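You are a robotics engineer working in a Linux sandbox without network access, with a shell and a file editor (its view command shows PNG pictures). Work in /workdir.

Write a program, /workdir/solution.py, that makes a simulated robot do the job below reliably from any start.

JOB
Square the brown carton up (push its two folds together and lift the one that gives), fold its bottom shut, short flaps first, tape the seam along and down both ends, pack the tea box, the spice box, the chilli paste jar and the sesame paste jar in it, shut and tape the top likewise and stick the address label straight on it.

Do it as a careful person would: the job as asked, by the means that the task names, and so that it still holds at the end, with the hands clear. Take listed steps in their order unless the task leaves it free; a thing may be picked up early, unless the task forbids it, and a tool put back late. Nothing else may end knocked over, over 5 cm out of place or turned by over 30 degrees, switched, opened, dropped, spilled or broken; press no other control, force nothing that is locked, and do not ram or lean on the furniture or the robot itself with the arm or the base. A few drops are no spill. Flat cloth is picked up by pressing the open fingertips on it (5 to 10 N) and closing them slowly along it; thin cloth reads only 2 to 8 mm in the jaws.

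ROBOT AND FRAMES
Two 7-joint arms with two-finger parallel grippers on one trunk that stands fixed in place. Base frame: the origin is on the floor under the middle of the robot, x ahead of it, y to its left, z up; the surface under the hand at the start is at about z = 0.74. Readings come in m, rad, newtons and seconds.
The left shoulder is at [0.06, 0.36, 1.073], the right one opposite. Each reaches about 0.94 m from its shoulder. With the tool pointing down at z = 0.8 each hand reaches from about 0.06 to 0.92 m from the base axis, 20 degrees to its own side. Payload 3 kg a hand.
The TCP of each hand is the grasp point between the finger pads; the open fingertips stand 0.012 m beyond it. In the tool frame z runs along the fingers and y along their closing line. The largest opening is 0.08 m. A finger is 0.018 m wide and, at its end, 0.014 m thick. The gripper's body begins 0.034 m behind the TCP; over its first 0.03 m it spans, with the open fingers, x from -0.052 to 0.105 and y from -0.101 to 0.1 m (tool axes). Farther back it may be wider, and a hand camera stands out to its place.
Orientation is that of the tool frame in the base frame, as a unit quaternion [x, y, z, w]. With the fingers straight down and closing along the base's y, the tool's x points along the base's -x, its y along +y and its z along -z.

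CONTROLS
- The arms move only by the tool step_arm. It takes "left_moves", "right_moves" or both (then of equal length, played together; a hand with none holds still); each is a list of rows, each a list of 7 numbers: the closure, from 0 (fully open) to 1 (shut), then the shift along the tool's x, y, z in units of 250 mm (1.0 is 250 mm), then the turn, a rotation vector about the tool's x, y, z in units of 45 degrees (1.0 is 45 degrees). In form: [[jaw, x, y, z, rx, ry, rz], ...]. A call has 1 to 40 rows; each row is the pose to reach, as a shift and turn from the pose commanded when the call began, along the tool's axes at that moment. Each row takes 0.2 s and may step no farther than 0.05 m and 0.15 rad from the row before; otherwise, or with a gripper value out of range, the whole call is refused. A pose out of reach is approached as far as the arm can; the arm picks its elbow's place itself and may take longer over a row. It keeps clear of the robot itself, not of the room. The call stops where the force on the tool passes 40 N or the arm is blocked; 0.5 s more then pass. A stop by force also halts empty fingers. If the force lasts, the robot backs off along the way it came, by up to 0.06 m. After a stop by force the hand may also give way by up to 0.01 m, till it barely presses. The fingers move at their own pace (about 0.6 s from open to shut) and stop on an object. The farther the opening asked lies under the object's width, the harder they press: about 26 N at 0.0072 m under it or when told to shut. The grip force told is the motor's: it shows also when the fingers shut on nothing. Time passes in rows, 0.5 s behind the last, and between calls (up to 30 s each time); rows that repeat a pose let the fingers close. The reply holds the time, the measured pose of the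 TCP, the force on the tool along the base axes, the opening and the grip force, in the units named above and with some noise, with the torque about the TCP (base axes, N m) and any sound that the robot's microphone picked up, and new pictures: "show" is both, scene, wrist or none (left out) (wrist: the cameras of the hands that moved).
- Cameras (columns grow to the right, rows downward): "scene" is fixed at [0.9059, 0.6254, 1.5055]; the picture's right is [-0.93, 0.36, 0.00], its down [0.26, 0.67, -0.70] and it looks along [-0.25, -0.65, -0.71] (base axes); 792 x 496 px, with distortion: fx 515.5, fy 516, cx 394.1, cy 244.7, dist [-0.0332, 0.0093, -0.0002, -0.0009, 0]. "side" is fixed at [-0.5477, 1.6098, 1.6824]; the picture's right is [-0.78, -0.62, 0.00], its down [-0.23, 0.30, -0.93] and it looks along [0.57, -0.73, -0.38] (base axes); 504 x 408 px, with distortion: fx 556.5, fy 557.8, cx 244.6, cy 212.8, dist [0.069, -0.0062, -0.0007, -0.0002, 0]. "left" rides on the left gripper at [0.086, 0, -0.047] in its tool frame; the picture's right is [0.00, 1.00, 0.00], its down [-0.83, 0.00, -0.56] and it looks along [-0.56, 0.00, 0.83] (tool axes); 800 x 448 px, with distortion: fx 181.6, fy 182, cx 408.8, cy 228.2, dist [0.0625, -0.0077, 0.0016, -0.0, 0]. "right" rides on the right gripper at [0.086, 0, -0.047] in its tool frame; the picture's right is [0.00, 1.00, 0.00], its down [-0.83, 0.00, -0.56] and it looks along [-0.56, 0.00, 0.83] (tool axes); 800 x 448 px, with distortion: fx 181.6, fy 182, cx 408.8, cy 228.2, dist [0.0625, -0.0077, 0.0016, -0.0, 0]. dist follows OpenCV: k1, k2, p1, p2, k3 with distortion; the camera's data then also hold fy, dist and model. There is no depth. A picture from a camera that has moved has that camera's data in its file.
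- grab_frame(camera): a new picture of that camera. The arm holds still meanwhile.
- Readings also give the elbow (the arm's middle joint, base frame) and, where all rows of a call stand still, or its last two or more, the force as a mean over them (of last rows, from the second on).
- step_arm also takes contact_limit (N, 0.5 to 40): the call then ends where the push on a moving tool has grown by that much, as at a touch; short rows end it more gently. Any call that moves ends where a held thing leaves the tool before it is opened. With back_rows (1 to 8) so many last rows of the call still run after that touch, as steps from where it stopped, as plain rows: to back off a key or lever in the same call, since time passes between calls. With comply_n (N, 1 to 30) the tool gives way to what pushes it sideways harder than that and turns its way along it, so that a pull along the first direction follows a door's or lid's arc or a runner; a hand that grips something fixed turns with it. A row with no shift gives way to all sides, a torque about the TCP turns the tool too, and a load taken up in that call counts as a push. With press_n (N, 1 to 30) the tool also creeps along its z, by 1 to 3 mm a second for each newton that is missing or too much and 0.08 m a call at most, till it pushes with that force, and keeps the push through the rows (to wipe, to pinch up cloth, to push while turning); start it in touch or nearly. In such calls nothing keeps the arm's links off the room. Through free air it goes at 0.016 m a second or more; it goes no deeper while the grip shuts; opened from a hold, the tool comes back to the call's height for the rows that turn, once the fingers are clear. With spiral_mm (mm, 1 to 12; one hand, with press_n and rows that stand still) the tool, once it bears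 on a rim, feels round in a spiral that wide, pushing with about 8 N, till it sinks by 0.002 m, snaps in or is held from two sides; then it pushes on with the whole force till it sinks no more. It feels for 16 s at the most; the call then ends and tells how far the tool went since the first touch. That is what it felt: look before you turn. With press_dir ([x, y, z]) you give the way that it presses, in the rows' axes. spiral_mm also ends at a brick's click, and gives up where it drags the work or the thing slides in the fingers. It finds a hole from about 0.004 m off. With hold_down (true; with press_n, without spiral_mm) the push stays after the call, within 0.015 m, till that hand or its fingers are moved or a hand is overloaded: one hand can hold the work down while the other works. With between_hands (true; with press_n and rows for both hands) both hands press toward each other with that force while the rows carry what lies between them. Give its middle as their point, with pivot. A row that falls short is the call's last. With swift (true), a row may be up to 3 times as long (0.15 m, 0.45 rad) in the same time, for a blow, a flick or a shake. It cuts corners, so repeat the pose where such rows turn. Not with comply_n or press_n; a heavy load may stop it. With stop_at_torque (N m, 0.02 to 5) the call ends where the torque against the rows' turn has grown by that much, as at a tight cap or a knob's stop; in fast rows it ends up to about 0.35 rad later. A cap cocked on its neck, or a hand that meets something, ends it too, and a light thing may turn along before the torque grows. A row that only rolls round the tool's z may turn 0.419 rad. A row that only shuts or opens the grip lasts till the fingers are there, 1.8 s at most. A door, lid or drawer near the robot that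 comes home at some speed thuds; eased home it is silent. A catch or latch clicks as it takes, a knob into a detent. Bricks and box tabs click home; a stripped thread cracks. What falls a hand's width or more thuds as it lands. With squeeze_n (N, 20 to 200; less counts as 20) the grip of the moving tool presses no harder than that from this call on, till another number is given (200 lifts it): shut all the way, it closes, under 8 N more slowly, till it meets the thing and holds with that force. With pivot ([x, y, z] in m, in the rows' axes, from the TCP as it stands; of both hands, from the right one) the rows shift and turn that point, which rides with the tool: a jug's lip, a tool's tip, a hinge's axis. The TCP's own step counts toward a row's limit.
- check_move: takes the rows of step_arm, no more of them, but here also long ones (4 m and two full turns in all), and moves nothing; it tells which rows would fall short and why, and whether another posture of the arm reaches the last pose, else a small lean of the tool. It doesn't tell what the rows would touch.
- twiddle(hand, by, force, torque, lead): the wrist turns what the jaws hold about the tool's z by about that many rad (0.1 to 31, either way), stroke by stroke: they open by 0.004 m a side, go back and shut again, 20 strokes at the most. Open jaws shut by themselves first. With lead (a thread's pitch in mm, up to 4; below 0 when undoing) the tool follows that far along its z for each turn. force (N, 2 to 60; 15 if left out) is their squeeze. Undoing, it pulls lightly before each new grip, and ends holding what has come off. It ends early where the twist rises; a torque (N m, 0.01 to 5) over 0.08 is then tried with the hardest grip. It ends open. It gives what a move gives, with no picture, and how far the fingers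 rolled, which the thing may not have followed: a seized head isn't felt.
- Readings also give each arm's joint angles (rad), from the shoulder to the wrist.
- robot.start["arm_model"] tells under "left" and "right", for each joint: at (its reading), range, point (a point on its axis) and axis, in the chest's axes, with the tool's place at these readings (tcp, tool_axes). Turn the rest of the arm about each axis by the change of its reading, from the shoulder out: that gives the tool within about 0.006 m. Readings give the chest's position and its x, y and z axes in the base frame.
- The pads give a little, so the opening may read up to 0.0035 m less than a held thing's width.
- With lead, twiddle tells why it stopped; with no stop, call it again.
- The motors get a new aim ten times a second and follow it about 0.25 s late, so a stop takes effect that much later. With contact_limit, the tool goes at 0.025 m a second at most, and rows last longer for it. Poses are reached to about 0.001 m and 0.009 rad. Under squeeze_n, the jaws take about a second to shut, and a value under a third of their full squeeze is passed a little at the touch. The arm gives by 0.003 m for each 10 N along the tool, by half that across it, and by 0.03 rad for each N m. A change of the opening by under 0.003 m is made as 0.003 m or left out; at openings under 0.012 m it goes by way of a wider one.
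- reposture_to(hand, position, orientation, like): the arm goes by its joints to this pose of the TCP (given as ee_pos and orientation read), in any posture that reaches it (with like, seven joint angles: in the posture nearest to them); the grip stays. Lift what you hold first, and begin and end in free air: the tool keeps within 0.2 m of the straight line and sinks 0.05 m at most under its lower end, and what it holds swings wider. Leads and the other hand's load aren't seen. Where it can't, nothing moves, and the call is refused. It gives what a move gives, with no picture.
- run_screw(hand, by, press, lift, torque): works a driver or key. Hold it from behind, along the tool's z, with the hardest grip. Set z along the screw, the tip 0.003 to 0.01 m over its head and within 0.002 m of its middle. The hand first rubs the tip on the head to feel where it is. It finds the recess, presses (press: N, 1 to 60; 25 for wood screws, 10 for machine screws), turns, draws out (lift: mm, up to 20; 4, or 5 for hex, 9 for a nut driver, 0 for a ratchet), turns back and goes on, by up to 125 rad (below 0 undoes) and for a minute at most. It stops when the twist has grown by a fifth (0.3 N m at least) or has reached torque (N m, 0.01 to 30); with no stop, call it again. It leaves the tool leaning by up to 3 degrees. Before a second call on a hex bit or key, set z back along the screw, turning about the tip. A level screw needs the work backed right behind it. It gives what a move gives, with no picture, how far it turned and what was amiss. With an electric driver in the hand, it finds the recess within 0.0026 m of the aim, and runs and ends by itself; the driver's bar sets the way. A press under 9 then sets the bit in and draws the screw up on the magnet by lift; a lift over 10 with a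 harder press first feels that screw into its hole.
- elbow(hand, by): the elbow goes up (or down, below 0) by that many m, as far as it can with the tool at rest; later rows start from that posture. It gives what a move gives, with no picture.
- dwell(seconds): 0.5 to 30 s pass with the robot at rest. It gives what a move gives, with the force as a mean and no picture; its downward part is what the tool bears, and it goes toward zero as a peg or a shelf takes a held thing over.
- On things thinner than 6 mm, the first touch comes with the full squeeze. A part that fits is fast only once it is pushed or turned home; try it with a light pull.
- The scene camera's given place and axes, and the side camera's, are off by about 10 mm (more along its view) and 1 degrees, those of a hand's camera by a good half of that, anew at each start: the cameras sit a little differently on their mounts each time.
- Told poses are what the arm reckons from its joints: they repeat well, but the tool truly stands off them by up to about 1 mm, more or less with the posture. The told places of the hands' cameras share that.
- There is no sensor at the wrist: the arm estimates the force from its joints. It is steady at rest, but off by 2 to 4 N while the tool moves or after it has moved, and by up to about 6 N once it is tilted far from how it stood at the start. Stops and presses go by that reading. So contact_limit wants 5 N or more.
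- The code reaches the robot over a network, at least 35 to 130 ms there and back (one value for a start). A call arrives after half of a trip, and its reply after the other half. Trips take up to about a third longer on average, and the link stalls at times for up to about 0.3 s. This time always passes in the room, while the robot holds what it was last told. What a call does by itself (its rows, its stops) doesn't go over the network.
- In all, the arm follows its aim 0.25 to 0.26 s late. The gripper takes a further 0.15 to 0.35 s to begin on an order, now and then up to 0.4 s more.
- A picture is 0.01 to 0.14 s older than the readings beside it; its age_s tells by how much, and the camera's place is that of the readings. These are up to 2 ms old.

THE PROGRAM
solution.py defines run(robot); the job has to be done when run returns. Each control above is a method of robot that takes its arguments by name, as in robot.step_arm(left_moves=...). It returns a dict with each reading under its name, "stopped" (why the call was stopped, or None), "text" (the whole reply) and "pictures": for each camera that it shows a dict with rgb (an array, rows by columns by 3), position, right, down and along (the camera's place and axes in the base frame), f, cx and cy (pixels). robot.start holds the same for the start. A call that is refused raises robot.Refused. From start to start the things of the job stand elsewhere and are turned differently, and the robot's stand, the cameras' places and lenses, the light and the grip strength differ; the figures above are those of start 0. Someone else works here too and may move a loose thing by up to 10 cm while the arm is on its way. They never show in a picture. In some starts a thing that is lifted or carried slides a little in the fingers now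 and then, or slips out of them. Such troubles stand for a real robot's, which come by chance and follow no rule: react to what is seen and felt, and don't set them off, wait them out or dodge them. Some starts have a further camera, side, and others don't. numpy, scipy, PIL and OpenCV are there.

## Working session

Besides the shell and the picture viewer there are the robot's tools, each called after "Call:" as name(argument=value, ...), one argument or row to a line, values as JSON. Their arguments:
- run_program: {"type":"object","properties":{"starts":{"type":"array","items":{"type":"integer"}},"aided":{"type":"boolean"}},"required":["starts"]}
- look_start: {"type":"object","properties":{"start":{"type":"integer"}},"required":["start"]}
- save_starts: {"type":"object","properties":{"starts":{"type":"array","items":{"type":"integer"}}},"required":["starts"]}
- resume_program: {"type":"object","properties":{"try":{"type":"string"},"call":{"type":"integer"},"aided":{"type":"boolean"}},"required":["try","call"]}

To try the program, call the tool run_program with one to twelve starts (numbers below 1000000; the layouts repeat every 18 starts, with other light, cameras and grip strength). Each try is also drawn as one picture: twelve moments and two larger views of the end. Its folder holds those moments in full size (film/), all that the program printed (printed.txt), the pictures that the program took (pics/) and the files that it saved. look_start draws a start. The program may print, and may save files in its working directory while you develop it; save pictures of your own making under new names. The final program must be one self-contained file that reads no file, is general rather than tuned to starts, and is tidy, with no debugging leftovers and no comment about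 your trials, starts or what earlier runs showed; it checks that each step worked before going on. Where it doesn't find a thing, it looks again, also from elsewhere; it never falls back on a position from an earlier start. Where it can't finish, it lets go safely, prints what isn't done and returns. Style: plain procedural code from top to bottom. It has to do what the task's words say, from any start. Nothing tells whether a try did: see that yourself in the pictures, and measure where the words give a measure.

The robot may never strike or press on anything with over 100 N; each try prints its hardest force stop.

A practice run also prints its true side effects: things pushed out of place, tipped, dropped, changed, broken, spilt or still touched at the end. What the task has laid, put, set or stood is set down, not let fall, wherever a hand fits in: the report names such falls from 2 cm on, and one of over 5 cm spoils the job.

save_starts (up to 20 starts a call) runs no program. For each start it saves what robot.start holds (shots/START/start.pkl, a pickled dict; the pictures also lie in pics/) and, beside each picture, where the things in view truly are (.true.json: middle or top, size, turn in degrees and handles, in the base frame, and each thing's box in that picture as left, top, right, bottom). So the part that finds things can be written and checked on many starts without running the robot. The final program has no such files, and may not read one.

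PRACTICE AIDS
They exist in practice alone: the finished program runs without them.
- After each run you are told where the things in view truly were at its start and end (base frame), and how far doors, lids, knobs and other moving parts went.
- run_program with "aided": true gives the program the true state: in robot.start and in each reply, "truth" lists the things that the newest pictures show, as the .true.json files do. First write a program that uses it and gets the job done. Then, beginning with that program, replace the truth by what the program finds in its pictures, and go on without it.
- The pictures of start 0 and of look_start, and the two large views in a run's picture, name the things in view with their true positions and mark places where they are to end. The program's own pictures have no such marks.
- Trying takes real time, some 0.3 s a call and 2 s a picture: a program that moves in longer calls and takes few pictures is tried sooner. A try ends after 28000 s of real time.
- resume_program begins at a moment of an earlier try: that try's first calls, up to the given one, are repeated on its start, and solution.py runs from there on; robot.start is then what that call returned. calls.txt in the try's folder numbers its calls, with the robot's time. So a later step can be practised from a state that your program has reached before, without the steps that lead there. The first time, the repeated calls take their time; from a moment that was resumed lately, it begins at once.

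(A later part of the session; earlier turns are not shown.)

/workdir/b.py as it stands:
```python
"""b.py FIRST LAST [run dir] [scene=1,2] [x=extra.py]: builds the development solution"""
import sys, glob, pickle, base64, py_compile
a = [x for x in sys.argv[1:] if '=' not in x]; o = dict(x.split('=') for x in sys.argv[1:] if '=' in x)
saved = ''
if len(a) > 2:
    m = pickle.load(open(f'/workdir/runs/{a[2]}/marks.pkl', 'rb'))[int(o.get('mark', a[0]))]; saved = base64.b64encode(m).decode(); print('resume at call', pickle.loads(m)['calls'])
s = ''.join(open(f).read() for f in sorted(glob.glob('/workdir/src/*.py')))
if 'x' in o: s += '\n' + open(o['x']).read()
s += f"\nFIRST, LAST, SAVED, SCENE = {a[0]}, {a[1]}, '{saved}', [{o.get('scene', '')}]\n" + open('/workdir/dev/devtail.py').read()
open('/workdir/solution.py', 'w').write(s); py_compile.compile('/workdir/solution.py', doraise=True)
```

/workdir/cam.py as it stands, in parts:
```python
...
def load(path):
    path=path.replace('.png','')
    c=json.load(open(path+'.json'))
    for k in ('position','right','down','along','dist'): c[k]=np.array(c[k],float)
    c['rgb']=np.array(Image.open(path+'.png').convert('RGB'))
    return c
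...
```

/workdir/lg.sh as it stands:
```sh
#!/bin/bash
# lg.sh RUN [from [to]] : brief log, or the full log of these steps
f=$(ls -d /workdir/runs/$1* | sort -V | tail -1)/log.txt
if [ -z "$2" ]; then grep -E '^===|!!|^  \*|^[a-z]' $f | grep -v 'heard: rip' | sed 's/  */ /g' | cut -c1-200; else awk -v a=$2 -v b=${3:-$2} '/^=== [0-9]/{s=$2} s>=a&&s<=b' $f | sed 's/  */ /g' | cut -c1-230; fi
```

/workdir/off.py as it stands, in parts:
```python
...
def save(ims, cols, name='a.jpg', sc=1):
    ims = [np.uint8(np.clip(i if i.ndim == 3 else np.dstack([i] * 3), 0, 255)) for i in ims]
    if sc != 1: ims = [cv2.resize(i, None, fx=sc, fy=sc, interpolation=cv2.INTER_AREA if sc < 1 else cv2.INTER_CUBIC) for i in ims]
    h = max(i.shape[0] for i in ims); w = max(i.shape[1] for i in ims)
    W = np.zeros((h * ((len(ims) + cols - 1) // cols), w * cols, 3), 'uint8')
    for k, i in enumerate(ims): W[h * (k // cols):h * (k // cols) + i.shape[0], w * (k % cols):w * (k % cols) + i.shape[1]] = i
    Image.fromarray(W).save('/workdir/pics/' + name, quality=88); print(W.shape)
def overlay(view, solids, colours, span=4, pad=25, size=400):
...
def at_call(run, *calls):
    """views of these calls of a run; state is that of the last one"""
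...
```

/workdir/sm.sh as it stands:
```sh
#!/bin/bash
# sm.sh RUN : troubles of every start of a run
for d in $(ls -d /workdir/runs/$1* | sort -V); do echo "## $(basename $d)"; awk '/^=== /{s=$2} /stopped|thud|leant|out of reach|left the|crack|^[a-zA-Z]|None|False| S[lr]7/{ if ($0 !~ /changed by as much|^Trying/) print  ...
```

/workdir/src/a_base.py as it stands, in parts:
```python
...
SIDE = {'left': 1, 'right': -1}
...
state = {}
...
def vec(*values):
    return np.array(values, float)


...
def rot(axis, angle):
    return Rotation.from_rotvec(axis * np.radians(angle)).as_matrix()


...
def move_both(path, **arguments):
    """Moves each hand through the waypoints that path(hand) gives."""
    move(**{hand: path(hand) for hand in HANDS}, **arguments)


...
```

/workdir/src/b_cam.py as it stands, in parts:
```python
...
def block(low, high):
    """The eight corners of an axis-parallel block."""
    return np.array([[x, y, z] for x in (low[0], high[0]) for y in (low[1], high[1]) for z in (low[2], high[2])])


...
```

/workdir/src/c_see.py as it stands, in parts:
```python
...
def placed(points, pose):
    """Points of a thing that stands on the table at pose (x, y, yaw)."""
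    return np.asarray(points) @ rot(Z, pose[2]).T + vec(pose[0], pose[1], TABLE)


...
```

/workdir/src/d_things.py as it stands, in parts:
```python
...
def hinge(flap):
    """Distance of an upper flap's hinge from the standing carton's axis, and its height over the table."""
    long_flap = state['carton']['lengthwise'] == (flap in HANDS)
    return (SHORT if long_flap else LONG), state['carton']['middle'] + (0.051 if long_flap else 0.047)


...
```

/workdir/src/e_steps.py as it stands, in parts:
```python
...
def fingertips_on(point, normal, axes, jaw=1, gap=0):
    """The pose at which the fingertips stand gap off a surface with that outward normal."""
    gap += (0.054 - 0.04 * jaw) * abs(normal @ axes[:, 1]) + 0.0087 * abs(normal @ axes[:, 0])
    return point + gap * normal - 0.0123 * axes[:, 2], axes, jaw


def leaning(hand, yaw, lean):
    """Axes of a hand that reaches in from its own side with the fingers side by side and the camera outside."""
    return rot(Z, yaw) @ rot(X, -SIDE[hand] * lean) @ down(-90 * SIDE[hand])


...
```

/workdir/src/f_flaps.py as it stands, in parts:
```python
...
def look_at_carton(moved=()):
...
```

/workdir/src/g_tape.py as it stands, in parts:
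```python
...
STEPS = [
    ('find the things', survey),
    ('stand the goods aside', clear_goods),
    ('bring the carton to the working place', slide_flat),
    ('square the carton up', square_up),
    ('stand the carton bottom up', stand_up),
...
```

Call:
run_program(
  starts=[19,22,26,29],
  aided=true,
)

```text
start 19: the program ran to its end; ended at 544 s after 229 calls; force stops 0; side effects: none; picture: runs/055_start19/film.png
truly, at the start (base frame, m): brown carton middle [0.618, -0.026, 0.742], turned -105.0 degrees; tea box middle [0.678, 0.196, 0.777], turned -18.0 degrees; brown carton inside top [0.575, -0.015, 0.818], turned -105.0 degrees; spice box middle [0.817, 0.13, 0.775], turned -100.0 degrees; chilli paste jar middle [0.463, 0.158, 0.777], turned 2.0 degrees; sesame paste jar middle [0.793, -0.057, 0.773], turned -4.0 degrees; address label middle [0.855, -0.383, 0.815], turned -80.0 degrees; brown carton back top flap middle [0.666, -0.193, 0.751], turned to 0.0 degrees (shut 90.0, open 0.0); red tape gun middle [0.59, -0.48, 0.769], turned 15.0 degrees; brown carton back wall middle [0.58, -0.171, 0.751], turned to 178.0 degrees (shut 90.0, open 0.0); brown carton left bottom flap middle [0.544, 0.025, 0.748], turned to 0.0 degrees (shut 90.0, open 0.0); brown carton right bottom flap middle [0.49, -0.179, 0.744], turned to -0.0 degrees (shut 90.0, open 0.0); brown carton back bottom flap middle [0.494, -0.148, 0.751], turned to 0.0 degrees (shut 90.0, open 0.0); brown carton front bottom flap middle [0.532, -0.003, 0.742], turned to 0.0 degrees (shut 90.0, open 0.0); brown carton left wall middle [0.626, 0.003, 0.748], turned to 2.0 degrees (shut 90.0, open 0.0); label feeder middle [0.88, -0.379, 0.777], turned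 -80.0 degrees
truly, at the end (base frame, m): brown carton middle [0.607, -0.051, 0.866], turned 3.0 degrees; tea box middle [0.481, 0.675, 0.777], turned -90.0 degrees; brown carton inside top [0.603, 0.025, 0.911], turned 3.0 degrees; spice box middle [0.58, 0.57, 0.775], turned -90.0 degrees; chilli paste jar middle [0.58, 0.674, 0.777], turned -88.0 degrees; sesame paste jar middle [0.48, 0.57, 0.773], turned -39.0 degrees; address label middle [0.855, -0.383, 0.815], turned -80.0 degrees; brown carton back wall middle [0.605, 0.102, 0.866], turned to 92.5 degrees (shut 90.0, open 0.0); brown carton back bottom flap middle [0.607, 0.064, 0.917], turned to 90.3 degrees (shut 90.0, open 0.0); red tape gun middle [0.597, -0.478, 0.769], turned 16.0 degrees; brown carton left bottom flap middle [0.538, 0.02, 0.913], turned to 90.0 degrees (shut 90.0, open 0.0); brown carton front bottom flap middle [0.605, -0.013, 0.917], turned to 90.3 degrees (shut 90.0, open 0.0); brown carton right bottom flap middle [0.675, 0.031, 0.913], turned to 90.0 degrees (shut 90.0, open 0.0); brown carton left wall middle [0.5, 0.02, 0.866], turned to 87.5 degrees (shut 90.0, open 0.0); brown carton back top flap middle [0.605, 0.102, 0.778], turned to 0.5 degrees (shut 90.0, open 0.0); brown carton right wall middle [0.713, 0.032, 0.866], turned to 87.5 degrees (shut 90.0, open 0.0)
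truly, parts that move: brown carton back top flap turns from 90 (shut) to 0 (open) degrees: 0 at the start, -0.1 to 1.1 on the way, 0.5 at the end; brown carton back wall turns from 90 (shut) to 0 (open) degrees: 178 at the start, 45 to 178 on the way, 92.5 at the end; brown carton left bottom flap turns from 90 (shut) to 0 (open) degrees: 0 at the start, 0 to 110.9 on the way, 90 at the end; brown carton right bottom flap turns from 90 (shut) to 0 (open) degrees: -0 at the start, -0 to 110.8 on the way, 90 at the end; brown carton back bottom flap turns from 90 (shut) to 0 (open) degrees: 0 at the start, 0 to 90.3 on the way, 90.3 at the end; brown carton front bottom flap turns from 90 (shut) to 0 (open) degrees: 0 at the start, 0 to 90.3 on the way, 90.3 at the end; brown carton left wall turns from 90 (shut) to 0 (open) degrees: 2 at the start, 2 to 135 on the way, 87.5 at the end; brown carton front top flap turns from 90 (shut) to 0 (open) degrees: 0 at the start, 0 to 2.7 on the way, 1.4 at the end

start 22: the program ran to its end; ended at 457 s after 191 calls; force stops 0; side effects: none; picture: runs/055_start22/film.png
truly, at the start (base frame, m): brown carton middle [0.642, 0.007, 0.742], turned -78.0 degrees; tea box middle [0.889, 0.156, 0.777], turned -61.0 degrees; brown carton inside top [0.599, -0.003, 0.818], turned -78.0 degrees; spice box middle [0.777, 0.207, 0.775], turned -36.0 degrees; chilli paste jar middle [0.675, 0.218, 0.777], turned -146.0 degrees; sesame paste jar middle [0.57, 0.171, 0.773], turned 110.0 degrees; address label middle [0.929, -0.334, 0.815], turned -91.0 degrees; brown carton back bottom flap middle [0.588, -0.159, 0.751], turned to 0.0 degrees (shut 90.0, open 0.0); brown carton back wall middle [0.675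, -0.14, 0.751], turned to 178.0 degrees (shut 90.0, open 0.0); brown carton front bottom flap middle [0.556, -0.012, 0.742], turned to 0.0 degrees (shut 90.0, open 0.0); brown carton left bottom flap middle [0.553, 0.018, 0.748], turned to 0.0 degrees (shut 90.0, open 0.0); brown carton back top flap middle [0.761, -0.121, 0.751], turned to 0.0 degrees (shut 90.0, open 0.0); brown carton left wall middle [0.636, 0.036, 0.748], turned to 2.0 degrees (shut 90.0, open 0.0); brown carton left top flap middle [0.719, 0.054, 0.748], turned to 0.0 degrees (shut 90.0, open 0.0); red tape gun middle [0.693, -0.472, 0.769], turned 4.0 degrees; brown carton front top flap middle [0.729, 0.026, 0.742], turned to 0.0 degrees (shut 90.0, open 0.0)
truly, at the end (base frame, m): brown carton middle [0.613, -0.047, 0.866], turned -2.0 degrees; tea box middle [0.571, 0.604, 0.777], turned -90.0 degrees; brown carton inside top [0.616, 0.03, 0.911], turned -2.0 degrees; spice box middle [0.671, 0.605, 0.775], turned -90.0 degrees; chilli paste jar middle [0.671, 0.709, 0.777], turned 127.0 degrees; sesame paste jar middle [0.571, 0.71, 0.773], turned 115.0 degrees; address label middle [0.929, -0.334, 0.815], turned -91.0 degrees; brown carton back bottom flap middle [0.624, 0.068, 0.917], turned to 90.2 degrees (shut 90.0, open 0.0); brown carton back wall middle [0.625, 0.106, 0.866], turned to 92.6 degrees (shut 90.0, open 0.0); brown carton left bottom flap middle [0.55, 0.03, 0.913], turned to 89.9 degrees (shut 90.0, open 0.0); red tape gun middle [0.697, -0.473, 0.769], turned 4.0 degrees; brown carton front bottom flap middle [0.614, -0.009, 0.917], turned to 90.2 degrees (shut 90.0, open 0.0); brown carton left wall middle [0.512, 0.033, 0.866], turned to 87.4 degrees (shut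 90.0, open 0.0); brown carton right bottom flap middle [0.688, 0.029, 0.913], turned to 89.9 degrees (shut 90.0, open 0.0); brown carton back top flap middle [0.625, 0.106, 0.778], turned to 0.1 degrees (shut 90.0, open 0.0); brown carton right wall middle [0.726, 0.026, 0.866], turned to 87.4 degrees (shut 90.0, open 0.0)
truly, parts that move: brown carton back bottom flap turns from 90 (shut) to 0 (open) degrees: 0 at the start, -0.3 to 90.3 on the way, 90.2 at the end; brown carton back wall turns from 90 (shut) to 0 (open) degrees: 178 at the start, 45 to 178 on the way, 92.6 at the end; brown carton front bottom flap turns from 90 (shut) to 0 (open) degrees: 0 at the start, -0.2 to 90.4 on the way, 90.2 at the end; brown carton left bottom flap turns from 90 (shut) to 0 (open) degrees: 0 at the start, 0 to 111 on the way, 89.9 at the end; brown carton back top flap turns from 90 (shut) to 0 (open) degrees: 0 at the start, 0 to 1 on the way, 0.1 at the end; brown carton left wall turns from 90 (shut) to 0 (open) degrees: 2 at the start, 2 to 135 on the way, 87.4 at the end; brown carton left top flap turns from 90 (shut) to 0 (open) degrees: 0 at the start, 0 to 0 on the way, 0 at the end; brown carton front top flap turns from 90 (shut) to 0 (open) degrees: 0 at the start, 0 to 2.5 on the way, 1 at the end

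start 26: the program ran to its end; ended at 539 s after 211 calls; force stops 0; side effects: none; picture: runs/055_start26/film.png
truly, at the start (base frame, m): brown carton middle [0.624, -0.103, 0.742], turned -83.0 degrees; tea box middle [0.631, 0.087, 0.777], turned 116.0 degrees; brown carton inside top [0.579, -0.108, 0.818], turned -83.0 degrees; spice box middle [0.519, 0.193, 0.775], turned 60.0 degrees; chilli paste jar middle [0.805, 0.118, 0.777], turned 128.0 degrees; sesame paste jar middle [0.616, 0.181, 0.773], turned 35.0 degrees; address label middle [0.891, -0.436, 0.815], turned -74.0 degrees; brown carton back bottom flap middle [0.553, -0.262, 0.751], turned to 0.0 degrees (shut 90.0, open 0.0); brown carton right bottom flap middle [0.56, -0.292, 0.744], turned to -0.0 degrees (shut 90.0, open 0.0); brown carton back wall middle [0.641, -0.252, 0.751], turned to 178.0 degrees (shut 90.0, open 0.0); brown carton front bottom flap middle [0.535, -0.113, 0.742], turned to 0.0 degrees (shut 90.0, open 0.0); brown carton left bottom flap middle [0.536, -0.083, 0.748], turned to 0.0 degrees (shut 90.0, open 0.0); brown carton left wall middle [0.62, -0.073, 0.748], turned to 2.0 degrees (shut 90.0, open 0.0); brown carton back top flap middle [0.729, -0.242, 0.751], turned to 0.0 degrees (shut 90.0, open 0.0); brown carton front top flap middle [0.712, -0.093, 0.742], turned to 0.0 degrees (shut 90.0, open 0.0); brown carton left top flap middle [0.705, -0.063, 0.748], turned to 0.0 degrees (shut 90.0, open 0.0)
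truly, at the end (base frame, m): brown carton middle [0.597, -0.049, 0.792], turned 178.0 degrees; tea box middle [0.52, 0.676, 0.777], turned 90.0 degrees; brown carton inside top [0.599, 0.028, 0.748], turned 178.0 degrees; spice box middle [0.619, 0.57, 0.775], turned 90.0 degrees; chilli paste jar middle [0.639, -0.011, 0.784], turned 41.0 degrees; sesame paste jar middle [0.519, 0.57, 0.773], turned 31.0 degrees; address label middle [0.891, -0.436, 0.815], turned -74.0 degrees; brown carton back top flap middle [0.596, 0.135, 0.866], turned to -53.0 degrees (shut 90.0, open 0.0); brown carton front top flap middle [0.596, -0.079, 0.866], turned to -52.9 degrees (shut 90.0, open 0.0); brown carton back wall middle [0.595, 0.105, 0.792], turned to 92.6 degrees (shut 90.0, open 0.0); red tape gun middle [0.687, -0.527, 0.769], turned -5.0 degrees; brown carton right top flap middle [0.458, 0.03, 0.862], turned to -53.3 degrees (shut 90.0, open 0.0); brown carton left top flap middle [0.733, 0.025, 0.862], turned to -53.5 degrees (shut 90.0, open 0.0)
truly, parts that move: brown carton back bottom flap turns from 90 (shut) to 0 (open) degrees: 0 at the start, -0.1 to 90.3 on the way, 90.2 at the end; brown carton right bottom flap turns from 90 (shut) to 0 (open) degrees: -0 at the start, -0 to 108.4 on the way, 89.9 at the end; brown carton back wall turns from 90 (shut) to 0 (open) degrees: 178 at the start, 45 to 178 on the way, 92.6 at the end; brown carton front bottom flap turns from 90 (shut) to 0 (open) degrees: 0 at the start, 0 to 90.3 on the way, 90.2 at the end; brown carton left bottom flap turns from 90 (shut) to 0 (open) degrees: 0 at the start, 0 to 110.6 on the way, 89.9 at the end; brown carton left wall turns from 90 (shut) to 0 (open) degrees: 2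 at the start, 2 to 135 on the way, 87.4 at the end; brown carton back top flap turns from 90 (shut) to 0 (open) degrees: 0 at the start, -100.5 to 1 on the way, -53 at the end; brown carton front top flap turns from 90 (shut) to 0 (open) degrees: 0 at the start, -100.2 to 2.9 on the way, -52.9 at the end

start 29: the program ran to its end; ended at 527 s after 228 calls; force stops 0; side effects: none; picture: runs/055_start29/film.png
truly, at the start (base frame, m): brown carton middle [0.666, -0.014, 0.742], turned -87.0 degrees; tea box middle [0.789, 0.19, 0.777], turned 177.0 degrees; brown carton inside top [0.621, -0.016, 0.818], turned -87.0 degrees; spice box middle [0.596, 0.204, 0.775], turned 147.0 degrees; chilli paste jar middle [0.699, 0.211, 0.777], turned 19.0 degrees; sesame paste jar middle [0.877, 0.136, 0.773], turned 173.0 degrees; address label middle [0.923, -0.302, 0.815], turned -88.0 degrees; brown carton back bottom flap middle [0.584, -0.168, 0.751], turned to 0.0 degrees (shut 90.0, open 0.0); brown carton back wall middle [0.673, -0.164, 0.751], turned to 178.0 degrees (shut 90.0, open 0.0); brown carton back top flap middle [0.762, -0.159, 0.751], turned to 0.0 degrees (shut 90.0, open 0.0); brown carton front bottom flap middle [0.577, -0.018, 0.742], turned to 0.0 degrees (shut 90.0, open 0.0); brown carton left bottom flap middle [0.58, 0.012, 0.748], turned to 0.0 degrees (shut 90.0, open 0.0); brown carton left wall middle [0.664, 0.016, 0.748], turned to 2.0 degrees (shut 90.0, open 0.0); brown carton front top flap middle [0.755, -0.01, 0.742], turned to 0.0 degrees (shut 90.0, open 0.0); brown carton left top flap middle [0.749, 0.02, 0.748], turned to 0.0 degrees (shut 90.0, open 0.0); label feeder middle [0.949, -0.301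, 0.777], turned -88.0 degrees
truly, at the end (base frame, m): brown carton middle [0.651, -0.048, 0.866], turned -4.0 degrees; tea box middle [0.716, 0.743, 0.777], turned 90.0 degrees; brown carton inside top [0.657, 0.029, 0.911], turned -4.0 degrees; spice box middle [0.715, 0.638, 0.775], turned 90.0 degrees; chilli paste jar middle [0.615, 0.638, 0.777], turned 12.0 degrees; sesame paste jar middle [0.616, 0.74, 0.773], turned 104.0 degrees; address label middle [0.923, -0.302, 0.815], turned -88.0 degrees; brown carton back bottom flap middle [0.666, 0.066, 0.917], turned to 90.2 degrees (shut 90.0, open 0.0); brown carton back wall middle [0.669, 0.105, 0.866], turned to 92.6 degrees (shut 90.0, open 0.0); brown carton left bottom flap middle [0.591, 0.032, 0.913], turned to 89.9 degrees (shut 90.0, open 0.0); brown carton left wall middle [0.554, 0.037, 0.866], turned to 87.4 degrees (shut 90.0, open 0.0); brown carton front bottom flap middle [0.654, -0.01, 0.917], turned to 90.2 degrees (shut 90.0, open 0.0); brown carton right bottom flap middle [0.729, 0.024, 0.913], turned to 89.9 degrees (shut 90.0, open 0.0); brown carton back top flap middle [0.669, 0.104, 0.778], turned to 0.1 degrees (shut 90.0, open 0.0)
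truly, parts that move: brown carton back bottom flap turns from 90 (shut) to 0 (open) degrees: 0 at the start, 0 to 90.3 on the way, 90.2 at the end; brown carton back wall turns from 90 (shut) to 0 (open) degrees: 178 at the start, 45 to 178 on the way, 92.6 at the end; brown carton back top flap turns from 90 (shut) to 0 (open) degrees: 0 at the start, -0.1 to 0.9 on the way, 0.1 at the end; brown carton front bottom flap turns from 90 (shut) to 0 (open) degrees: 0 at the start, 0 to 90.3 on the way, 90.2 at the end; brown carton left bottom flap turns from 90 (shut) to 0 (open) degrees: 0 at the start, 0 to 108.7 on the way, 89.9 at the end; brown carton left wall turns from 90 (shut) to 0 (open) degrees: 2 at the start, 2 to 135 on the way, 87.4 at the end; brown carton front top flap turns from 90 (shut) to 0 (open) degrees: 0 at the start, 0 to 3 on the way, 0.9 at the end; brown carton left top flap turns from 90 (shut) to 0 (open) degrees: 0 at the start, 0 to 0 on the way, 0 at the end
```

```bash
cd /workdir && ./sm.sh 055 150 12; cat tl.sh
```

```text
## 055_start19
1: [30] l:816,130,794 F2,2,1 w57 Sl703 
1: [31] l:816,130,794 F1,2,2 w39 Sl703 
1: [40] l:791,-56,790 F2,1,2 w70 Sl708 
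1: [41] l:791,-56,790 F1,1,1 w52 Sl708 
1: [42] l:791,-55,889 F0,2,-2 w52 Sl705 
8: gun in hand [-1.3 0.5 -0.3] 0.69
8: slid 1.8
8: failed press_wall:1309 < roll_tape:1342 < tape_seam:1373 < go:1609 RuntimeError: the roller does not bear on the carton
8: failed push_carton:1096 < tape_seam:1370 < go:1609 RuntimeError: the carton does not stay in its place
8: gun in hand [-0.9 -0. -0.5] 0.68
8: slid 1.3
8: failed press_wall:1309 < roll_tape:1342 < tape_seam:1373 < go:1609 RuntimeError: the roller does not bear on the carton
## 055_start22
1: [40] l:891,155,799 F1,4,3 w80 Sl707 
1: [41] l:891,156,799 F-0,4,3 w69 Sl707 
1: [42] l:891,156,899 F-0,1,2 w69 Sl704 
8: gun in hand [ 2.3 1. -0.3] 0.66
8: slid 1.3
8: failed press_wall:1309 < roll_tape:1342 < tape_seam:1373 < go:1609 RuntimeError: the roller does not bear on the carton
8: failed push_carton:1096 < tape_seam:1370 < go:1609 RuntimeError: the carton does not stay in its place
8: failed push_carton:1096 < tape_seam:1370 < go:1609 RuntimeError: the carton does not stay in its place
8: Could not tape the bottom: the carton does not stay in its place. 
## 055_start26
1: [7] l:804,120,991 F-0,0,0 w80 Sl706 
1: * good chilli paste jar None (13 0) true 734,99,777 y129 t0 
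8: gun in hand [ 0. -0.7 3.2] 0.67
8: slid 7.3
8: tape333345555666666991197777676776
14: * packed chilli paste jar None (41 19) true 639,-11,784 y41 t0 
14: * good chilli paste jar None (32 37) true 639,-11,784 y41 t0 
14: * good chilli paste jar None (33 0) true 639,-11,784 y41 t0 
14: * good chilli paste jar None (35 0) true 639,-11,784 y41 t0 
14: failed seek:795 < pack_good:1181 < pack_goods:1192 < go:1609 RuntimeError: the chilli paste jar is not to be found
14: * good chilli paste jar None (12 6) true 639,-11,784 y41 t0 
14: * good chilli paste jar None (33 35) true 639,-11,784 y41 t0 
## 055_start29
8: gun in hand [-0. -0.8 0. ] 0.68
8: slid 1.2
8: failed press_wall:1309 < roll_tape:1342 < tape_seam:1373 < go:1609 RuntimeError: the roller does not bear on the carton
8: [161] l:687,228,1179 F4,1,0 w80 r:729,24,1194 F1,2,-4 w22 Sr703 !!rol60,1,90 T0.02 a-0.1 
8: gun in hand [-0.2 -0.9 -0.2] 0.69
8: slid 1.3
8: failed press_wall:1309 < roll_tape:1342 < tape_seam:1373 < go:1609 RuntimeError: the roller does not bear on the carton
8: failed push_carton:1096 < tape_seam:1370 < go:1609 RuntimeError: the carton does not stay in its place
8: Could not tape the bottom: the carton does not stay in its place. 
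#!/bin/bash
# tl.sh RUN STEP : the taping part of a log
./lg.sh $1 $2 | sed 's/ |C.*//; s/ q-\?[0-9][^ ]* el[^ ]*//g; s/ l:[^r]* r:/ r:/; s/stopped in row[^;]*;[^;]*;/STOP/' | sed -n '/^gun in/,$p' | grep -v "^\[[0-9]*\] l:[^r]*$" | grep -E "rol-?[0-9]+,-?[0-9],|^[a-zA-Z]|\* gun|heard|STOP" | sed 's, r:[^ ]* , ,; s,heard: ,,' | cut -c1-100
```

```bash
cd /workdir && ./lg.sh 055_start22 8 | sed 's/ |C/ |/; s/ w[0-9]* b:.*//; s/ q-\?[0-9][^ ]* el[^ ]*//g' | sed -n '/^gun in/,$p' | head -72 | cut -c1-170
```

```text
gun in hand [ 2.3 1. -0.3] 0.66
[109] l:538,29,1006 F2,2,0 w55 r:777,18,1141 F0,-0,-1 w22 !!rol136,1,41 T0.62 a-0.4 
[110] l:538,29,940 e1,-1,3 F2,1,7 w52 r:788,17,1042 F0,-1,-3 w22 !!rol131,0,-55 T0.64 a-0.2 
[111] l:538,29,931 e1,-1,5 F0,4,17 w51 
[112] l:538,29,931 e1,-1,5 F0,4,16 w51 r:781,17,1041 F1,-3,-2 w22 !!rol124,1,-55 T0.52 a-0.2 
[113] l:538,29,931 e1,-1,5 F-1,4,17 w51 r:781,15,1042 e2,-2,0 F5,-1,-3 w22 !!rol118,-1,-53 T-0.24 a-1.6 
[114] l:538,29,931 e1,-0,5 F-2,2,16 w51 r:781,16,1042 e3,-1,1 F7,-2,-3 w22 !!rol113,0,-51 T-0.64 a-2.3 
[115] l:538,29,931 e0,-0,5 F-2,2,16 w51 r:781,16,1043 e3,-2,1 F8,-2,-4 w23 !!rol109,-0,-49 T-0.59 a-2.4 
[116] l:538,29,931 e1,-1,5 F-0,3,15 w51 r:759,18,1119 F1,-2,-3 w22 !!heard: rip, rip; rol102,-0,23 T0.58 a-0.0 
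[117] r:760,18,1109 e-0,-0,10 F1,-1,0 w22 !!heard: rip; stopped in row 10 (right hand): the force on the tool changed by as much as was asked; the commanded pose now lies
slid 1.3
[118] l:538,29,931 e1,-1,5 F2,2,15 w52 
[119] l:538,29,931 e1,-1,5 F3,2,14 w52 r:693,22,1110 e1,1,4 F-0,-3,7 w22 !!heard: rip, rip; rol36,1,12 T0.73 a-0.3 
[120] l:611,91,956 F3,5,2 w80 r:693,22,1110 e0,1,4 F0,-0,9 w22 !!rol36,1,12 T0.83 a-0.0 
[121] l:612,91,933 e1,-0,7 F1,1,18 w80 r:693,22,1110 e0,1,4 F1,-1,8 w22 !!rol35,1,12 T0.84 a-0.1 
[122] l:612,91,933 e1,-0,7 F1,1,18 w80 r:476,32,1113 e0,1,2 F3,-1,10 w22 !!heard: rip, rip, rip, rip; rol-97,1,12 T-0.03 a-1.7 
[123] l:612,91,933 e1,-0,7 F1,2,18 w80 r:347,37,1032 e0,0,-4 F-1,-0,-2 w22 !!heard: rip; rol-123,-1,-11 T1.16 a0.3 
[124] l:612,91,933 e1,-0,7 F1,2,18 w80 r:340,38,1012 e0,1,-4 F-2,-0,-2 w22 !!rol-123,1,-22 T1.20 a-0.1 
[125] l:612,91,933 e1,-0,7 F1,2,18 w80 r:342,39,1012 e-1,2,-4 F-4,-1,-1 w22 !!heard: rip; rol-116,-0,-15 T1.47 a0.6 
[126] l:612,91,933 e1,-0,7 F1,2,18 w80 r:342,38,1012 e-1,1,-5 F-4,-2,-2 w22 !!rol-112,-0,-9 T1.32 a0.6 
[127] l:612,91,933 e1,-0,7 F1,2,18 w80 r:342,38,1012 e-1,1,-4 F-6,-2,-3 w22 !!rol-108,-1,-3 T1.55 a0.9 
[128] l:612,91,933 e1,-0,7 F1,2,18 w80 r:343,38,1013 e1,1,-3 F1,-1,-2 w22 !!heard: rip; rol-101,-1,7 T0.87 a-0.3 
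[129] l:612,91,933 e1,-0,7 F1,2,17 w80 r:343,38,1013 e1,1,-4 F1,-1,-2 w22 !!rol-97,-0,15 T0.84 a-0.6 
[130] l:612,91,933 e1,-0,7 F1,2,18 w80 r:343,38,1013 e0,1,-4 F1,-1,-2 w22 !!rol-95,-1,21 T0.89 a-0.3 
[131] l:612,91,933 e1,-0,7 F1,2,18 w80 r:343,38,1013 e1,1,-4 F0,-2,-2 w22 !!rol-91,-0,29 T0.80 a-0.6 
[132] l:612,91,933 e1,-0,7 F1,2,17 w80 r:343,38,1013 e1,1,-4 F0,-1,-3 w22 !!rol-88,0,36 T0.81 a-0.6 
[133] l:612,91,933 e1,0,7 F1,2,17 w80 r:343,38,1013 e0,2,-4 F1,-3,-2 w22 !!rol-87,1,44 T0.85 a-0.7 
[134] l:612,91,933 e1,-0,7 F1,2,18 w80 r:344,38,1013 e1,1,-4 F1,-3,-3 w22 !!rol-84,0,50 T0.86 a-0.4 
[135] l:612,91,933 e1,-0,7 F1,2,18 w80 r:343,38,1012 e0,1,-4 F0,-1,-2 w22 !!rol-83,1,57 T0.83 a-0.3 
[136] l:612,91,933 e1,-0,7 F2,2,19 w80 r:343,38,1013 e0,2,-3 F1,-2,-1 w22 !!rol-82,3,66 T0.89 a-0.5 
[137] l:612,91,933 e1,-0,7 F2,2,19 w80 r:343,38,1012 e1,1,-4 F0,-2,-3 w22 !!heard: snap; rol-81,2,72 T0.88 a-0.5 
failed press_wall:1309 < roll_tape:1342 < tape_seam:1373 < go:1609 RuntimeError: the roller does not bear on the carton
Trying again to tape the bottom: the roller does not bear on the carton.
[138] l:610,91,1060 F0,3,-2 w80 
[139] r:343,39,1113 e0,2,-4 F0,-2,-3 w22 !!rol-81,3,173 T0.78 a-0.6 
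[140] l:611,191,1060 F4,4,-1 w80 r:545,-121,1232 e-2,1,-2 F-1,-2,-3 w22 !!rol7,-149,139 T0.81 a-0.6 
[141] r:654,-493,822 e0,-1,2 F2,0,-2 w22 !!rol254,-530,-97 T0.67 a-0.4 
[142] r:654,-493,783 F1,-0,-2 w22 !!rol255,-529,-136 T0.62 a-0.4 
[143] r:654,-492,772 F2,0,-2 w22 !!rol255,-529,-147 T0.80 a-0.4 
[144] r:654,-492,822 F2,-1,1 w48 
[145] r:620,-464,910 F0,1,1 w80 
[146] r:620,-494,911 F1,-1,2 w80 
[147] r:620,-494,911 F1,-1,2 w80 |621,-53,866 y2 t90 I619,24,911
 * gun 697,-472 4.2 (87 88) true 697,-473,769 y4 t0 
[148] r:619,-494,1039 F2,-0,1 w80 
[149] r:619,-494,1060 F2,-0,3 w80 
[150] reposture_to l:550,360,1100 e-61,169,40 F3,2,-1 w80 
[151] reposture_to r:550,-360,1101 e-70,134,41 F2,-0,1 w80 
[152] l:588,176,1116 F2,2,-1 w80 r:588,-123,1116 F0,-1,3 w80 |621,-53,866 y2 t90 I619,24,911
 * carton True 622,24 y1.8 sk2.7 76/81/83/84 (92 0) true 619,24,911 y2 t 87 b:90/90/90/90 t:1/0/./.
=== 8 tape the bottom t=362.6
[153] l:618,150,1016 F2,3,-1 w80 r:627,-103,1017 F1,-1,2 w80 
[154] l:619,121,897 F3,3,-2 w80 r:624,-73,897 F0,-2,2 w80 
[155] l:604,123,897 e1,3,0 F4,8,-2 w80 r:598,-64,897 e1,-4,0 F1,-6,3 w80 
[156] l:604,157,1017 F1,4,-1 w80 r:597,-97,1016 F-0,-3,2 w80 
[157] l:579,180,1116 F3,3,-0 w80 r:580,-120,1116 F1,-0,2 w80 |615,-47,866 y-2 t90 I617,29,911
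 * carton True 620,30 y-2.1 sk2.4 79/81/84/82 (93 -0) true 617,29,911 y-2 t 87 b:90/90/90/90 t:1/0/./.
[158] l:625,156,1018 e0,-0,2 F2,3,-0 w80 r:615,-96,1018 F0,-3,2 w80 
[159] l:624,127,896 F2,5,-1 w80 r:617,-68,897 F-0,-1,3 w80 
[160] l:604,123,898 e1,3,1 F3,11,-1 w80 r:598,-64,897 e1,-4,0 F0,-8,3 w80 
[161] l:604,157,1016 F3,4,-0 w80 r:596,-96,1016 F0,-1,1 w80 
[162] l:580,180,1116 F1,3,1 w80 r:580,-120,1116 F1,0,1 w80 |614,-48,866 y-2 t90 I617,29,911
 * carton True 620,29 y-2.3 sk2.4 80/81/84/82 (92 -0) true 617,29,911 y-2 t 87 b:90/90/90/90 t:1/0/./.
[163] l:625,155,1017 F1,4,0 w80 r:615,-97,1017 F2,-1,3 w80 
[164] l:623,127,897 F1,4,-0 w80 r:616,-68,897 F0,-1,3 w80 
[165] l:603,123,898 e0,3,1 F2,11,-0 w80 r:598,-64,897 e1,-4,0 F1,-8,2 w80 
[166] l:604,156,1017 F2,4,-2 w80 r:597,-97,1017 F2,-2,2 w80 
[167] l:580,180,1117 F1,2,-1 w80 r:580,-120,1116 F0,-0,1 w80 |614,-47,866 y-2 t90 I616,29,911
 * carton True 620,30 y-2.2 sk2.3 80/82/84/82 (92 -0) true 616,29,911 y-2 t 87 b:90/90/90/90 t:1/0/./.
failed push_carton:1096 < tape_seam:1370 < go:1609 RuntimeError: the carton does not stay in its place
Trying again to tape the bottom: the carton does not stay in its place.
[168] l:580,180,1060 F2,4,0 w80 
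```

```bash
cd /workdir && for s in 19 22 29; do ./lg.sh 055_start$s 6 8 | grep -E '\* carton|^===|^failed' | sed 's/ b:.* t:/ t:/' | cut -c1-110 | head -12; done; python3 -c "
import pickle
for s in (19,22,29):
    m=pickle.load(open(f'runs/055_start{s}/marks.pkl','rb')); st=pickle.loads(m[8]); R=pickle.load(open(f'runs/055_start{s}/replies.pkl','rb')); print(st['spots'], st['calls'], max(r[0]['right_finger_force'] for r in R.values()))
"; cat > t1.py <<'EOF'
exec(open('off.py').read())
ims=[]
for v in at_call('055_start22', 162):
    ims.append(overlay(v,[placed(block((-.13,-.09,0),(.13,.09,.18)),state['carton']['pose'])],'green',size=450,pad=15))
save(ims,3)
EOF
python3 t1.py
```

```text
=== 6 turn the carton lengthwise t=224.9
 * carton True 583,30 y-0.6 sk2.3 -0/2/63/65 (99 1) true 581,29,911 y0 t 88 t:1/0/0/.
=== 7 fold the bottom's long flaps t=240.8
 * carton True 586,26 y-0.7 sk2.7 47/59/81/80 (86 3) true 584,27,911 y-1 t 88 t:2/0/0/.
=== 8 tape the bottom t=267.2
failed press_wall:1309 < roll_tape:1342 < tape_seam:1373 < go:1609 RuntimeError: the roller does not bear on t
 * carton True 596,26 y2.6 sk2.5 80/81/83/83 (96 -0) true 593,25,911 y3 t 88 t:1/0/./.
=== 8 tape the bottom t=375.9
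 * carton True 595,31 y-0.4 sk2.2 81/80/83/83 (94 -0) true 593,30,911 y0 t 88 t:1/0/./.
 * carton True 595,30 y-0.6 sk2.3 81/82/83/83 (95 -0) true 593,30,911 y0 t 88 t:1/0/./.
 * carton True 595,31 y-0.8 sk2.2 81/82/83/83 (95 -0) true 593,30,911 y0 t 88 t:1/0/./.
failed push_carton:1096 < tape_seam:1370 < go:1609 RuntimeError: the carton does not stay in its place
=== 6 turn the carton lengthwise t=215.4
 * carton True 605,29 y-2.4 sk2.8 0/2/65/63 (98 0) true 601,30,911 y-2 t 87 t:1/0/0/.
=== 7 fold the bottom's long flaps t=231.4
 * carton True 608,26 y-2.6 sk3.0 47/59/81/79 (88 2) true 604,29,911 y-3 t 88 t:2/0/0/.
=== 8 tape the bottom t=255.5
failed press_wall:1309 < roll_tape:1342 < tape_seam:1373 < go:1609 RuntimeError: the roller does not bear on t
 * carton True 622,24 y1.8 sk2.7 76/81/83/84 (92 0) true 619,24,911 y2 t 87 t:1/0/./.
=== 8 tape the bottom t=362.6
 * carton True 620,30 y-2.1 sk2.4 79/81/84/82 (93 -0) true 617,29,911 y-2 t 87 t:1/0/./.
 * carton True 620,29 y-2.3 sk2.4 80/81/84/82 (92 -0) true 617,29,911 y-2 t 87 t:1/0/./.
 * carton True 620,30 y-2.2 sk2.3 80/82/84/82 (92 -0) true 616,29,911 y-2 t 87 t:1/0/./.
failed push_carton:1096 < tape_seam:1370 < go:1609 RuntimeError: the carton does not stay in its place
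=== 6 turn the carton lengthwise t=201.2
 * carton True 640,29 y-5.0 sk2.1 0/1/65/64 (96 0) true 637,29,911 y-5 t 87 t:1/0/0/.
=== 7 fold the bottom's long flaps t=219.2
 * carton True 641,26 y-5.2 sk2.1 47/59/79/80 (86 2) true 639,27,911 y-5 t 88 t:2/0/./.
=== 8 tape the bottom t=243.3
failed press_wall:1309 < roll_tape:1342 < tape_seam:1373 < go:1609 RuntimeError: the roller does not bear on t
 * carton True 652,25 y-1.3 sk2.0 79/78/82/83 (94 0) true 650,24,911 y-1 t 87 t:1/0/./.
=== 8 tape the bottom t=357.4
 * carton True 651,29 y-4.4 sk1.8 80/78/83/83 (93 0) true 649,29,911 y-4 t 87 t:1/0/./.
failed press_wall:1309 < roll_tape:1342 < tape_seam:1373 < go:1609 RuntimeError: the roller does not bear on t
 * carton True 660,25 y-1.1 sk2.1 79/79/83/83 (94 1) true 657,26,911 y-1 t 87 t:1/0/./.
=== 8 tape the bottom t=481.0
{'crosswise': array([0.56, 0.03, 0.  ]), 'lengthwise': array([  0.56,   0.03, -10.  ]), 'taping': array([ 0.58,  0.03, -0.35])} 97 39.4
{'crosswise': array([0.629     , 0.06445563, 0.        ]), 'lengthwise': array([  0.629     ,   0.06445563, -10.        ]), 'taping': array([ 0.6 ,  0.03, -1.75])} 98 37.1
{'crosswise': array([0.677     , 0.09842792, 0.        ]), 'lengthwise': array([  0.677     ,   0.09842792, -10.        ]), 'taping': array([ 0.637,  0.03 , -4.34 ])} 92 35.1
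(330, 1350, 3)
```

View /workdir/pics/a.jpg

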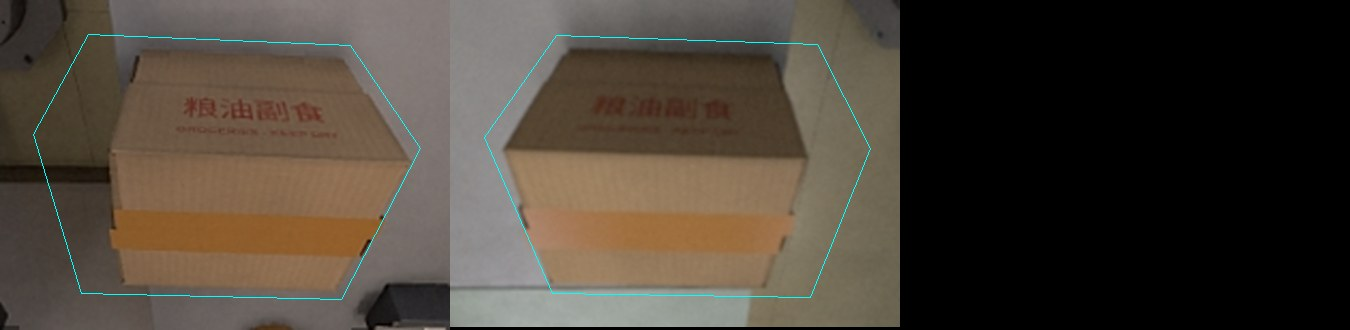

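```bash
cd /workdir && cat > x2.py <<'EOF'
def attempt(step, robot):
    step()
def test():
    carton = state['carton']
    for lean, way in ((62, 1), (75, 1), (84, -1)):
        goal = carton['pose'] + vec(0.02 * way, 0, 0)
        def grip(hand, share, gap, rise=0):
            pose = carton['pose'] + (goal - carton['pose']) * share
            point = placed((0, SIDE[hand] * (hinge(hand)[0] + gap), carton['middle'] + 0.025 + rise), pose)
            return fingertips_on(point, rot(Z, pose[2]) @ Y * SIDE[hand], leaning(hand, pose[2], lean), 0)
        print('lean', lean)
        move_both(lambda hand: grip(hand, 0, 0.035, 0.12))
        move_both(lambda hand: [grip(hand, 0, 0.02), grip(hand, 0, 0.006)], speed=0.08)
        move_both(lambda hand: grip(hand, 0, -0.001), speed=0.04, hold=2, show='scene')
        move_both(lambda hand: grip(hand, 1, -0.001), speed=0.02, hold=2, show='scene')
        move_both(lambda hand: grip(hand, 1, 0.006), speed=0.02, hold=2, show='scene')
        move_both(lambda hand: [grip(hand, 1, 0.02), grip(hand, 1, 0.035, 0.12)], speed=0.12)
        look_at_carton()
    1/0
STEPS[8] = ('t', test)
EOF
python3 b.py 8 8 055_start22 x=x2.py
```

```text
resume at call 98
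```

Call:
resume_program(
  try="055_start22",
  call=98,
  aided=true,
)

```text
start 22: the program ran to its end; ended at 298 s after 21 calls; force stops 0; side effects: none; picture: runs/056_start22/film.png
truly, at the start (base frame, m): brown carton middle [0.642, 0.007, 0.742], turned -78.0 degrees; tea box middle [0.889, 0.156, 0.777], turned -61.0 degrees; brown carton inside top [0.599, -0.003, 0.818], turned -78.0 degrees; spice box middle [0.777, 0.207, 0.775], turned -36.0 degrees; chilli paste jar middle [0.675, 0.218, 0.777], turned -146.0 degrees; sesame paste jar middle [0.57, 0.171, 0.773], turned 110.0 degrees; address label middle [0.929, -0.334, 0.815], turned -91.0 degrees; brown carton back bottom flap middle [0.588, -0.159, 0.751], turned to 0.0 degrees (shut 90.0, open 0.0); brown carton back wall middle [0.675, -0.14, 0.751], turned to 178.0 degrees (shut 90.0, open 0.0); brown carton front bottom flap middle [0.556, -0.012, 0.742], turned to 0.0 degrees (shut 90.0, open 0.0); brown carton left bottom flap middle [0.553, 0.018, 0.748], turned to 0.0 degrees (shut 90.0, open 0.0); brown carton back top flap middle [0.761, -0.121, 0.751], turned to 0.0 degrees (shut 90.0, open 0.0); brown carton left wall middle [0.636, 0.036, 0.748], turned to 2.0 degrees (shut 90.0, open 0.0); brown carton left top flap middle [0.719, 0.054, 0.748], turned to 0.0 degrees (shut 90.0, open 0.0); red tape gun middle [0.693, -0.472, 0.769], turned 4.0 degrees; brown carton front top flap middle [0.729, 0.026, 0.742], turned to 0.0 degrees (shut 90.0, open 0.0)
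truly, at the end (base frame, m): brown carton middle [0.602, -0.054, 0.866], turned -3.0 degrees; tea box middle [0.571, 0.604, 0.777], turned -90.0 degrees; brown carton inside top [0.605, 0.023, 0.911], turned -3.0 degrees; spice box middle [0.671, 0.605, 0.775], turned -90.0 degrees; chilli paste jar middle [0.671, 0.709, 0.777], turned 127.0 degrees; sesame paste jar middle [0.571, 0.71, 0.773], turned 115.0 degrees; address label middle [0.929, -0.334, 0.815], turned -91.0 degrees; brown carton back bottom flap middle [0.612, 0.071, 0.943], turned to 47.8 degrees (shut 90.0, open 0.0); brown carton front bottom flap middle [0.603, -0.024, 0.941], turned to 52.0 degrees (shut 90.0, open 0.0); brown carton left bottom flap middle [0.539, 0.025, 0.914], turned to 88.3 degrees (shut 90.0, open 0.0); brown carton right bottom flap middle [0.676, 0.02, 0.914], turned to 88.1 degrees (shut 90.0, open 0.0); brown carton back wall middle [0.613, 0.099, 0.866], turned to 91.6 degrees (shut 90.0, open 0.0); brown carton left wall middle [0.501, 0.028, 0.866], turned to 88.4 degrees (shut 90.0, open 0.0); brown carton right wall middle [0.714, 0.018, 0.866], turned to 88.4 degrees (shut 90.0, open 0.0); brown carton back top flap middle [0.613, 0.099, 0.778], turned to 0.4 degrees (shut 90.0, open 0.0); brown carton front top flap middle [0.602, -0.053, 0.778], turned to 1.1 degrees (shut 90.0, open 0.0)
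truly, parts that move: brown carton back bottom flap turns from 90 (shut) to 0 (open) degrees: 0 at the start, -0.3 to 90 on the way, 47.8 at the end; brown carton back wall turns from 90 (shut) to 0 (open) degrees: 178 at the start, 45 to 178 on the way, 91.6 at the end; brown carton front bottom flap turns from 90 (shut) to 0 (open) degrees: 0 at the start, -0.2 to 90.4 on the way, 52 at the end; brown carton left bottom flap turns from 90 (shut) to 0 (open) degrees: 0 at the start, 0 to 111 on the way, 88.3 at the end; brown carton back top flap turns from 90 (shut) to 0 (open) degrees: 0 at the start, -0.2 to 0.5 on the way, 0.4 at the end; brown carton left wall turns from 90 (shut) to 0 (open) degrees: 2 at the start, 2 to 135 on the way, 88.4 at the end; brown carton left top flap turns from 90 (shut) to 0 (open) degrees: 0 at the start, 0 to 0 on the way, 0 at the end; brown carton front top flap turns from 90 (shut) to 0 (open) degrees: 0 at the start, 0 to 2.5 on the way, 1.1 at the end
```

```bash
cd /workdir && ./lg.sh 056 8 | sed 's/ |C/ |/; s/ w[0-9]* b:.* t:/ t:/; s/ q-\?[0-9][^ ]* el[^ ]*//g' | cut -c1-150
```

```text
=== 8 t t=255.5
lean 62
[99] l:614,153,1017 F1,2,-0 w80 r:602,-100,1016 F0,-2,2 w80 
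[100] l:612,124,897 F3,4,-1 w80 r:604,-71,896 F0,-1,2 w80 
[101] l:613,120,897 e1,4,0 F2,11,0 w80 r:605,-67,897 e1,-3,0 F1,-7,3 w80 |601,-50,866 y-3 t90 I604,27,911 t:2/0/./0
[102] l:633,120,897 e1,3,0 F1,9,0 w80 r:625,-67,897 e1,-3,1 F-0,-6,0 w80 |601,-49,866 y-3 t90 I604,28,911 t:1/0/./0
[103] l:632,123,897 F2,4,-1 w80 r:624,-71,897 F1,-0,1 w80 |601,-49,866 y-3 t90 I604,28,911 t:1/0/./0
[104] l:634,153,1017 F4,3,-1 w80 r:623,-101,1017 F-1,-1,1 w80 
[105] l:589,176,1117 F2,2,-1 w80 r:588,-123,1116 F2,1,3 w80 |601,-49,866 y-3 t90 I604,28,911 t:1/0/0/.
 * carton True 608,25 y-2.4 sk3.2 47/57/81/80 (88 2) true 604,28,911 y-3 t 88 b:52/48/89/89 t:1/0/0/.
lean 75
[106] l:613,151,1014 F3,2,1 w80 r:603,-100,1015 F1,-1,2 w80 
[107] l:612,122,894 F2,4,-1 w80 r:603,-71,894 F-0,-2,3 w80 
[108] l:612,118,894 e1,3,0 F3,11,-1 w80 r:605,-67,894 e1,-3,-0 F-1,-8,4 w80 |601,-51,866 y-2 t90 I604,26,911 t:1/0/0/.
[109] l:632,118,894 e0,3,0 F2,10,0 w80 r:625,-67,894 e1,-3,-0 F-0,-9,3 w80 |622,-51,866 y-2 t90 I625,26,911 t:1/0/0/.
[110] l:632,121,894 F2,4,-0 w80 r:624,-71,894 F0,-1,2 w80 |622,-51,866 y-3 t90 I625,25,911 t:1/0/0/.
[111] l:633,151,1014 F3,2,-2 w80 r:623,-100,1014 F1,-1,2 w80 
[112] l:588,175,1116 F2,1,0 w80 r:588,-125,1116 F0,-0,1 w80 |622,-51,866 y-3 t90 I625,25,911 t:1/0/0/.
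 * carton True 628,23 y-2.5 sk2.4 47/57/80/82 (90 2) true 625,25,911 y-3 t 88 b:52/48/88/88 t:1/0/0/.
lean 84
[113] l:634,148,1013 F2,3,-0 w80 r:623,-102,1013 F0,-1,1 w80 
[114] l:632,118,892 F2,4,1 w80 r:624,-73,892 F0,-2,1 w80 
[115] l:633,115,892 e1,3,0 F0,9,1 w80 r:625,-69,893 e1,-3,0 F0,-8,3 w80 |622,-54,866 y-3 t90 I626,23,911 t:1/0/0/.
[116] l:613,114,892 e2,3,0 F2,9,2 w80 r:605,-69,892 e1,-3,0 F0,-8,2 w80 |603,-54,866 y-3 t90 I606,23,911 t:1/0/0/.
[117] l:612,118,893 F1,2,-0 w80 r:604,-73,892 F0,-2,0 w80 |602,-54,866 y-3 t90 I605,23,911 t:1/0/0/.
[118] l:614,147,1012 F3,2,-1 w80 r:603,-102,1012 F1,-1,2 w80 
[119] l:608,173,1117 F2,2,-1 w80 r:608,-128,1116 F1,-1,2 w80 |602,-54,866 y-3 t90 I605,23,911 t:1/0/./.
 * carton True 608,22 y-2.8 sk2.1 47/52/78/81 (92 1) true 605,23,911 y-3 t 88 b:52/48/88/88 t:1/0/./.
failed test:1565 < go:1630 ZeroDivisionError: division by zero
crashed ZeroDivisionError: division by zero
```

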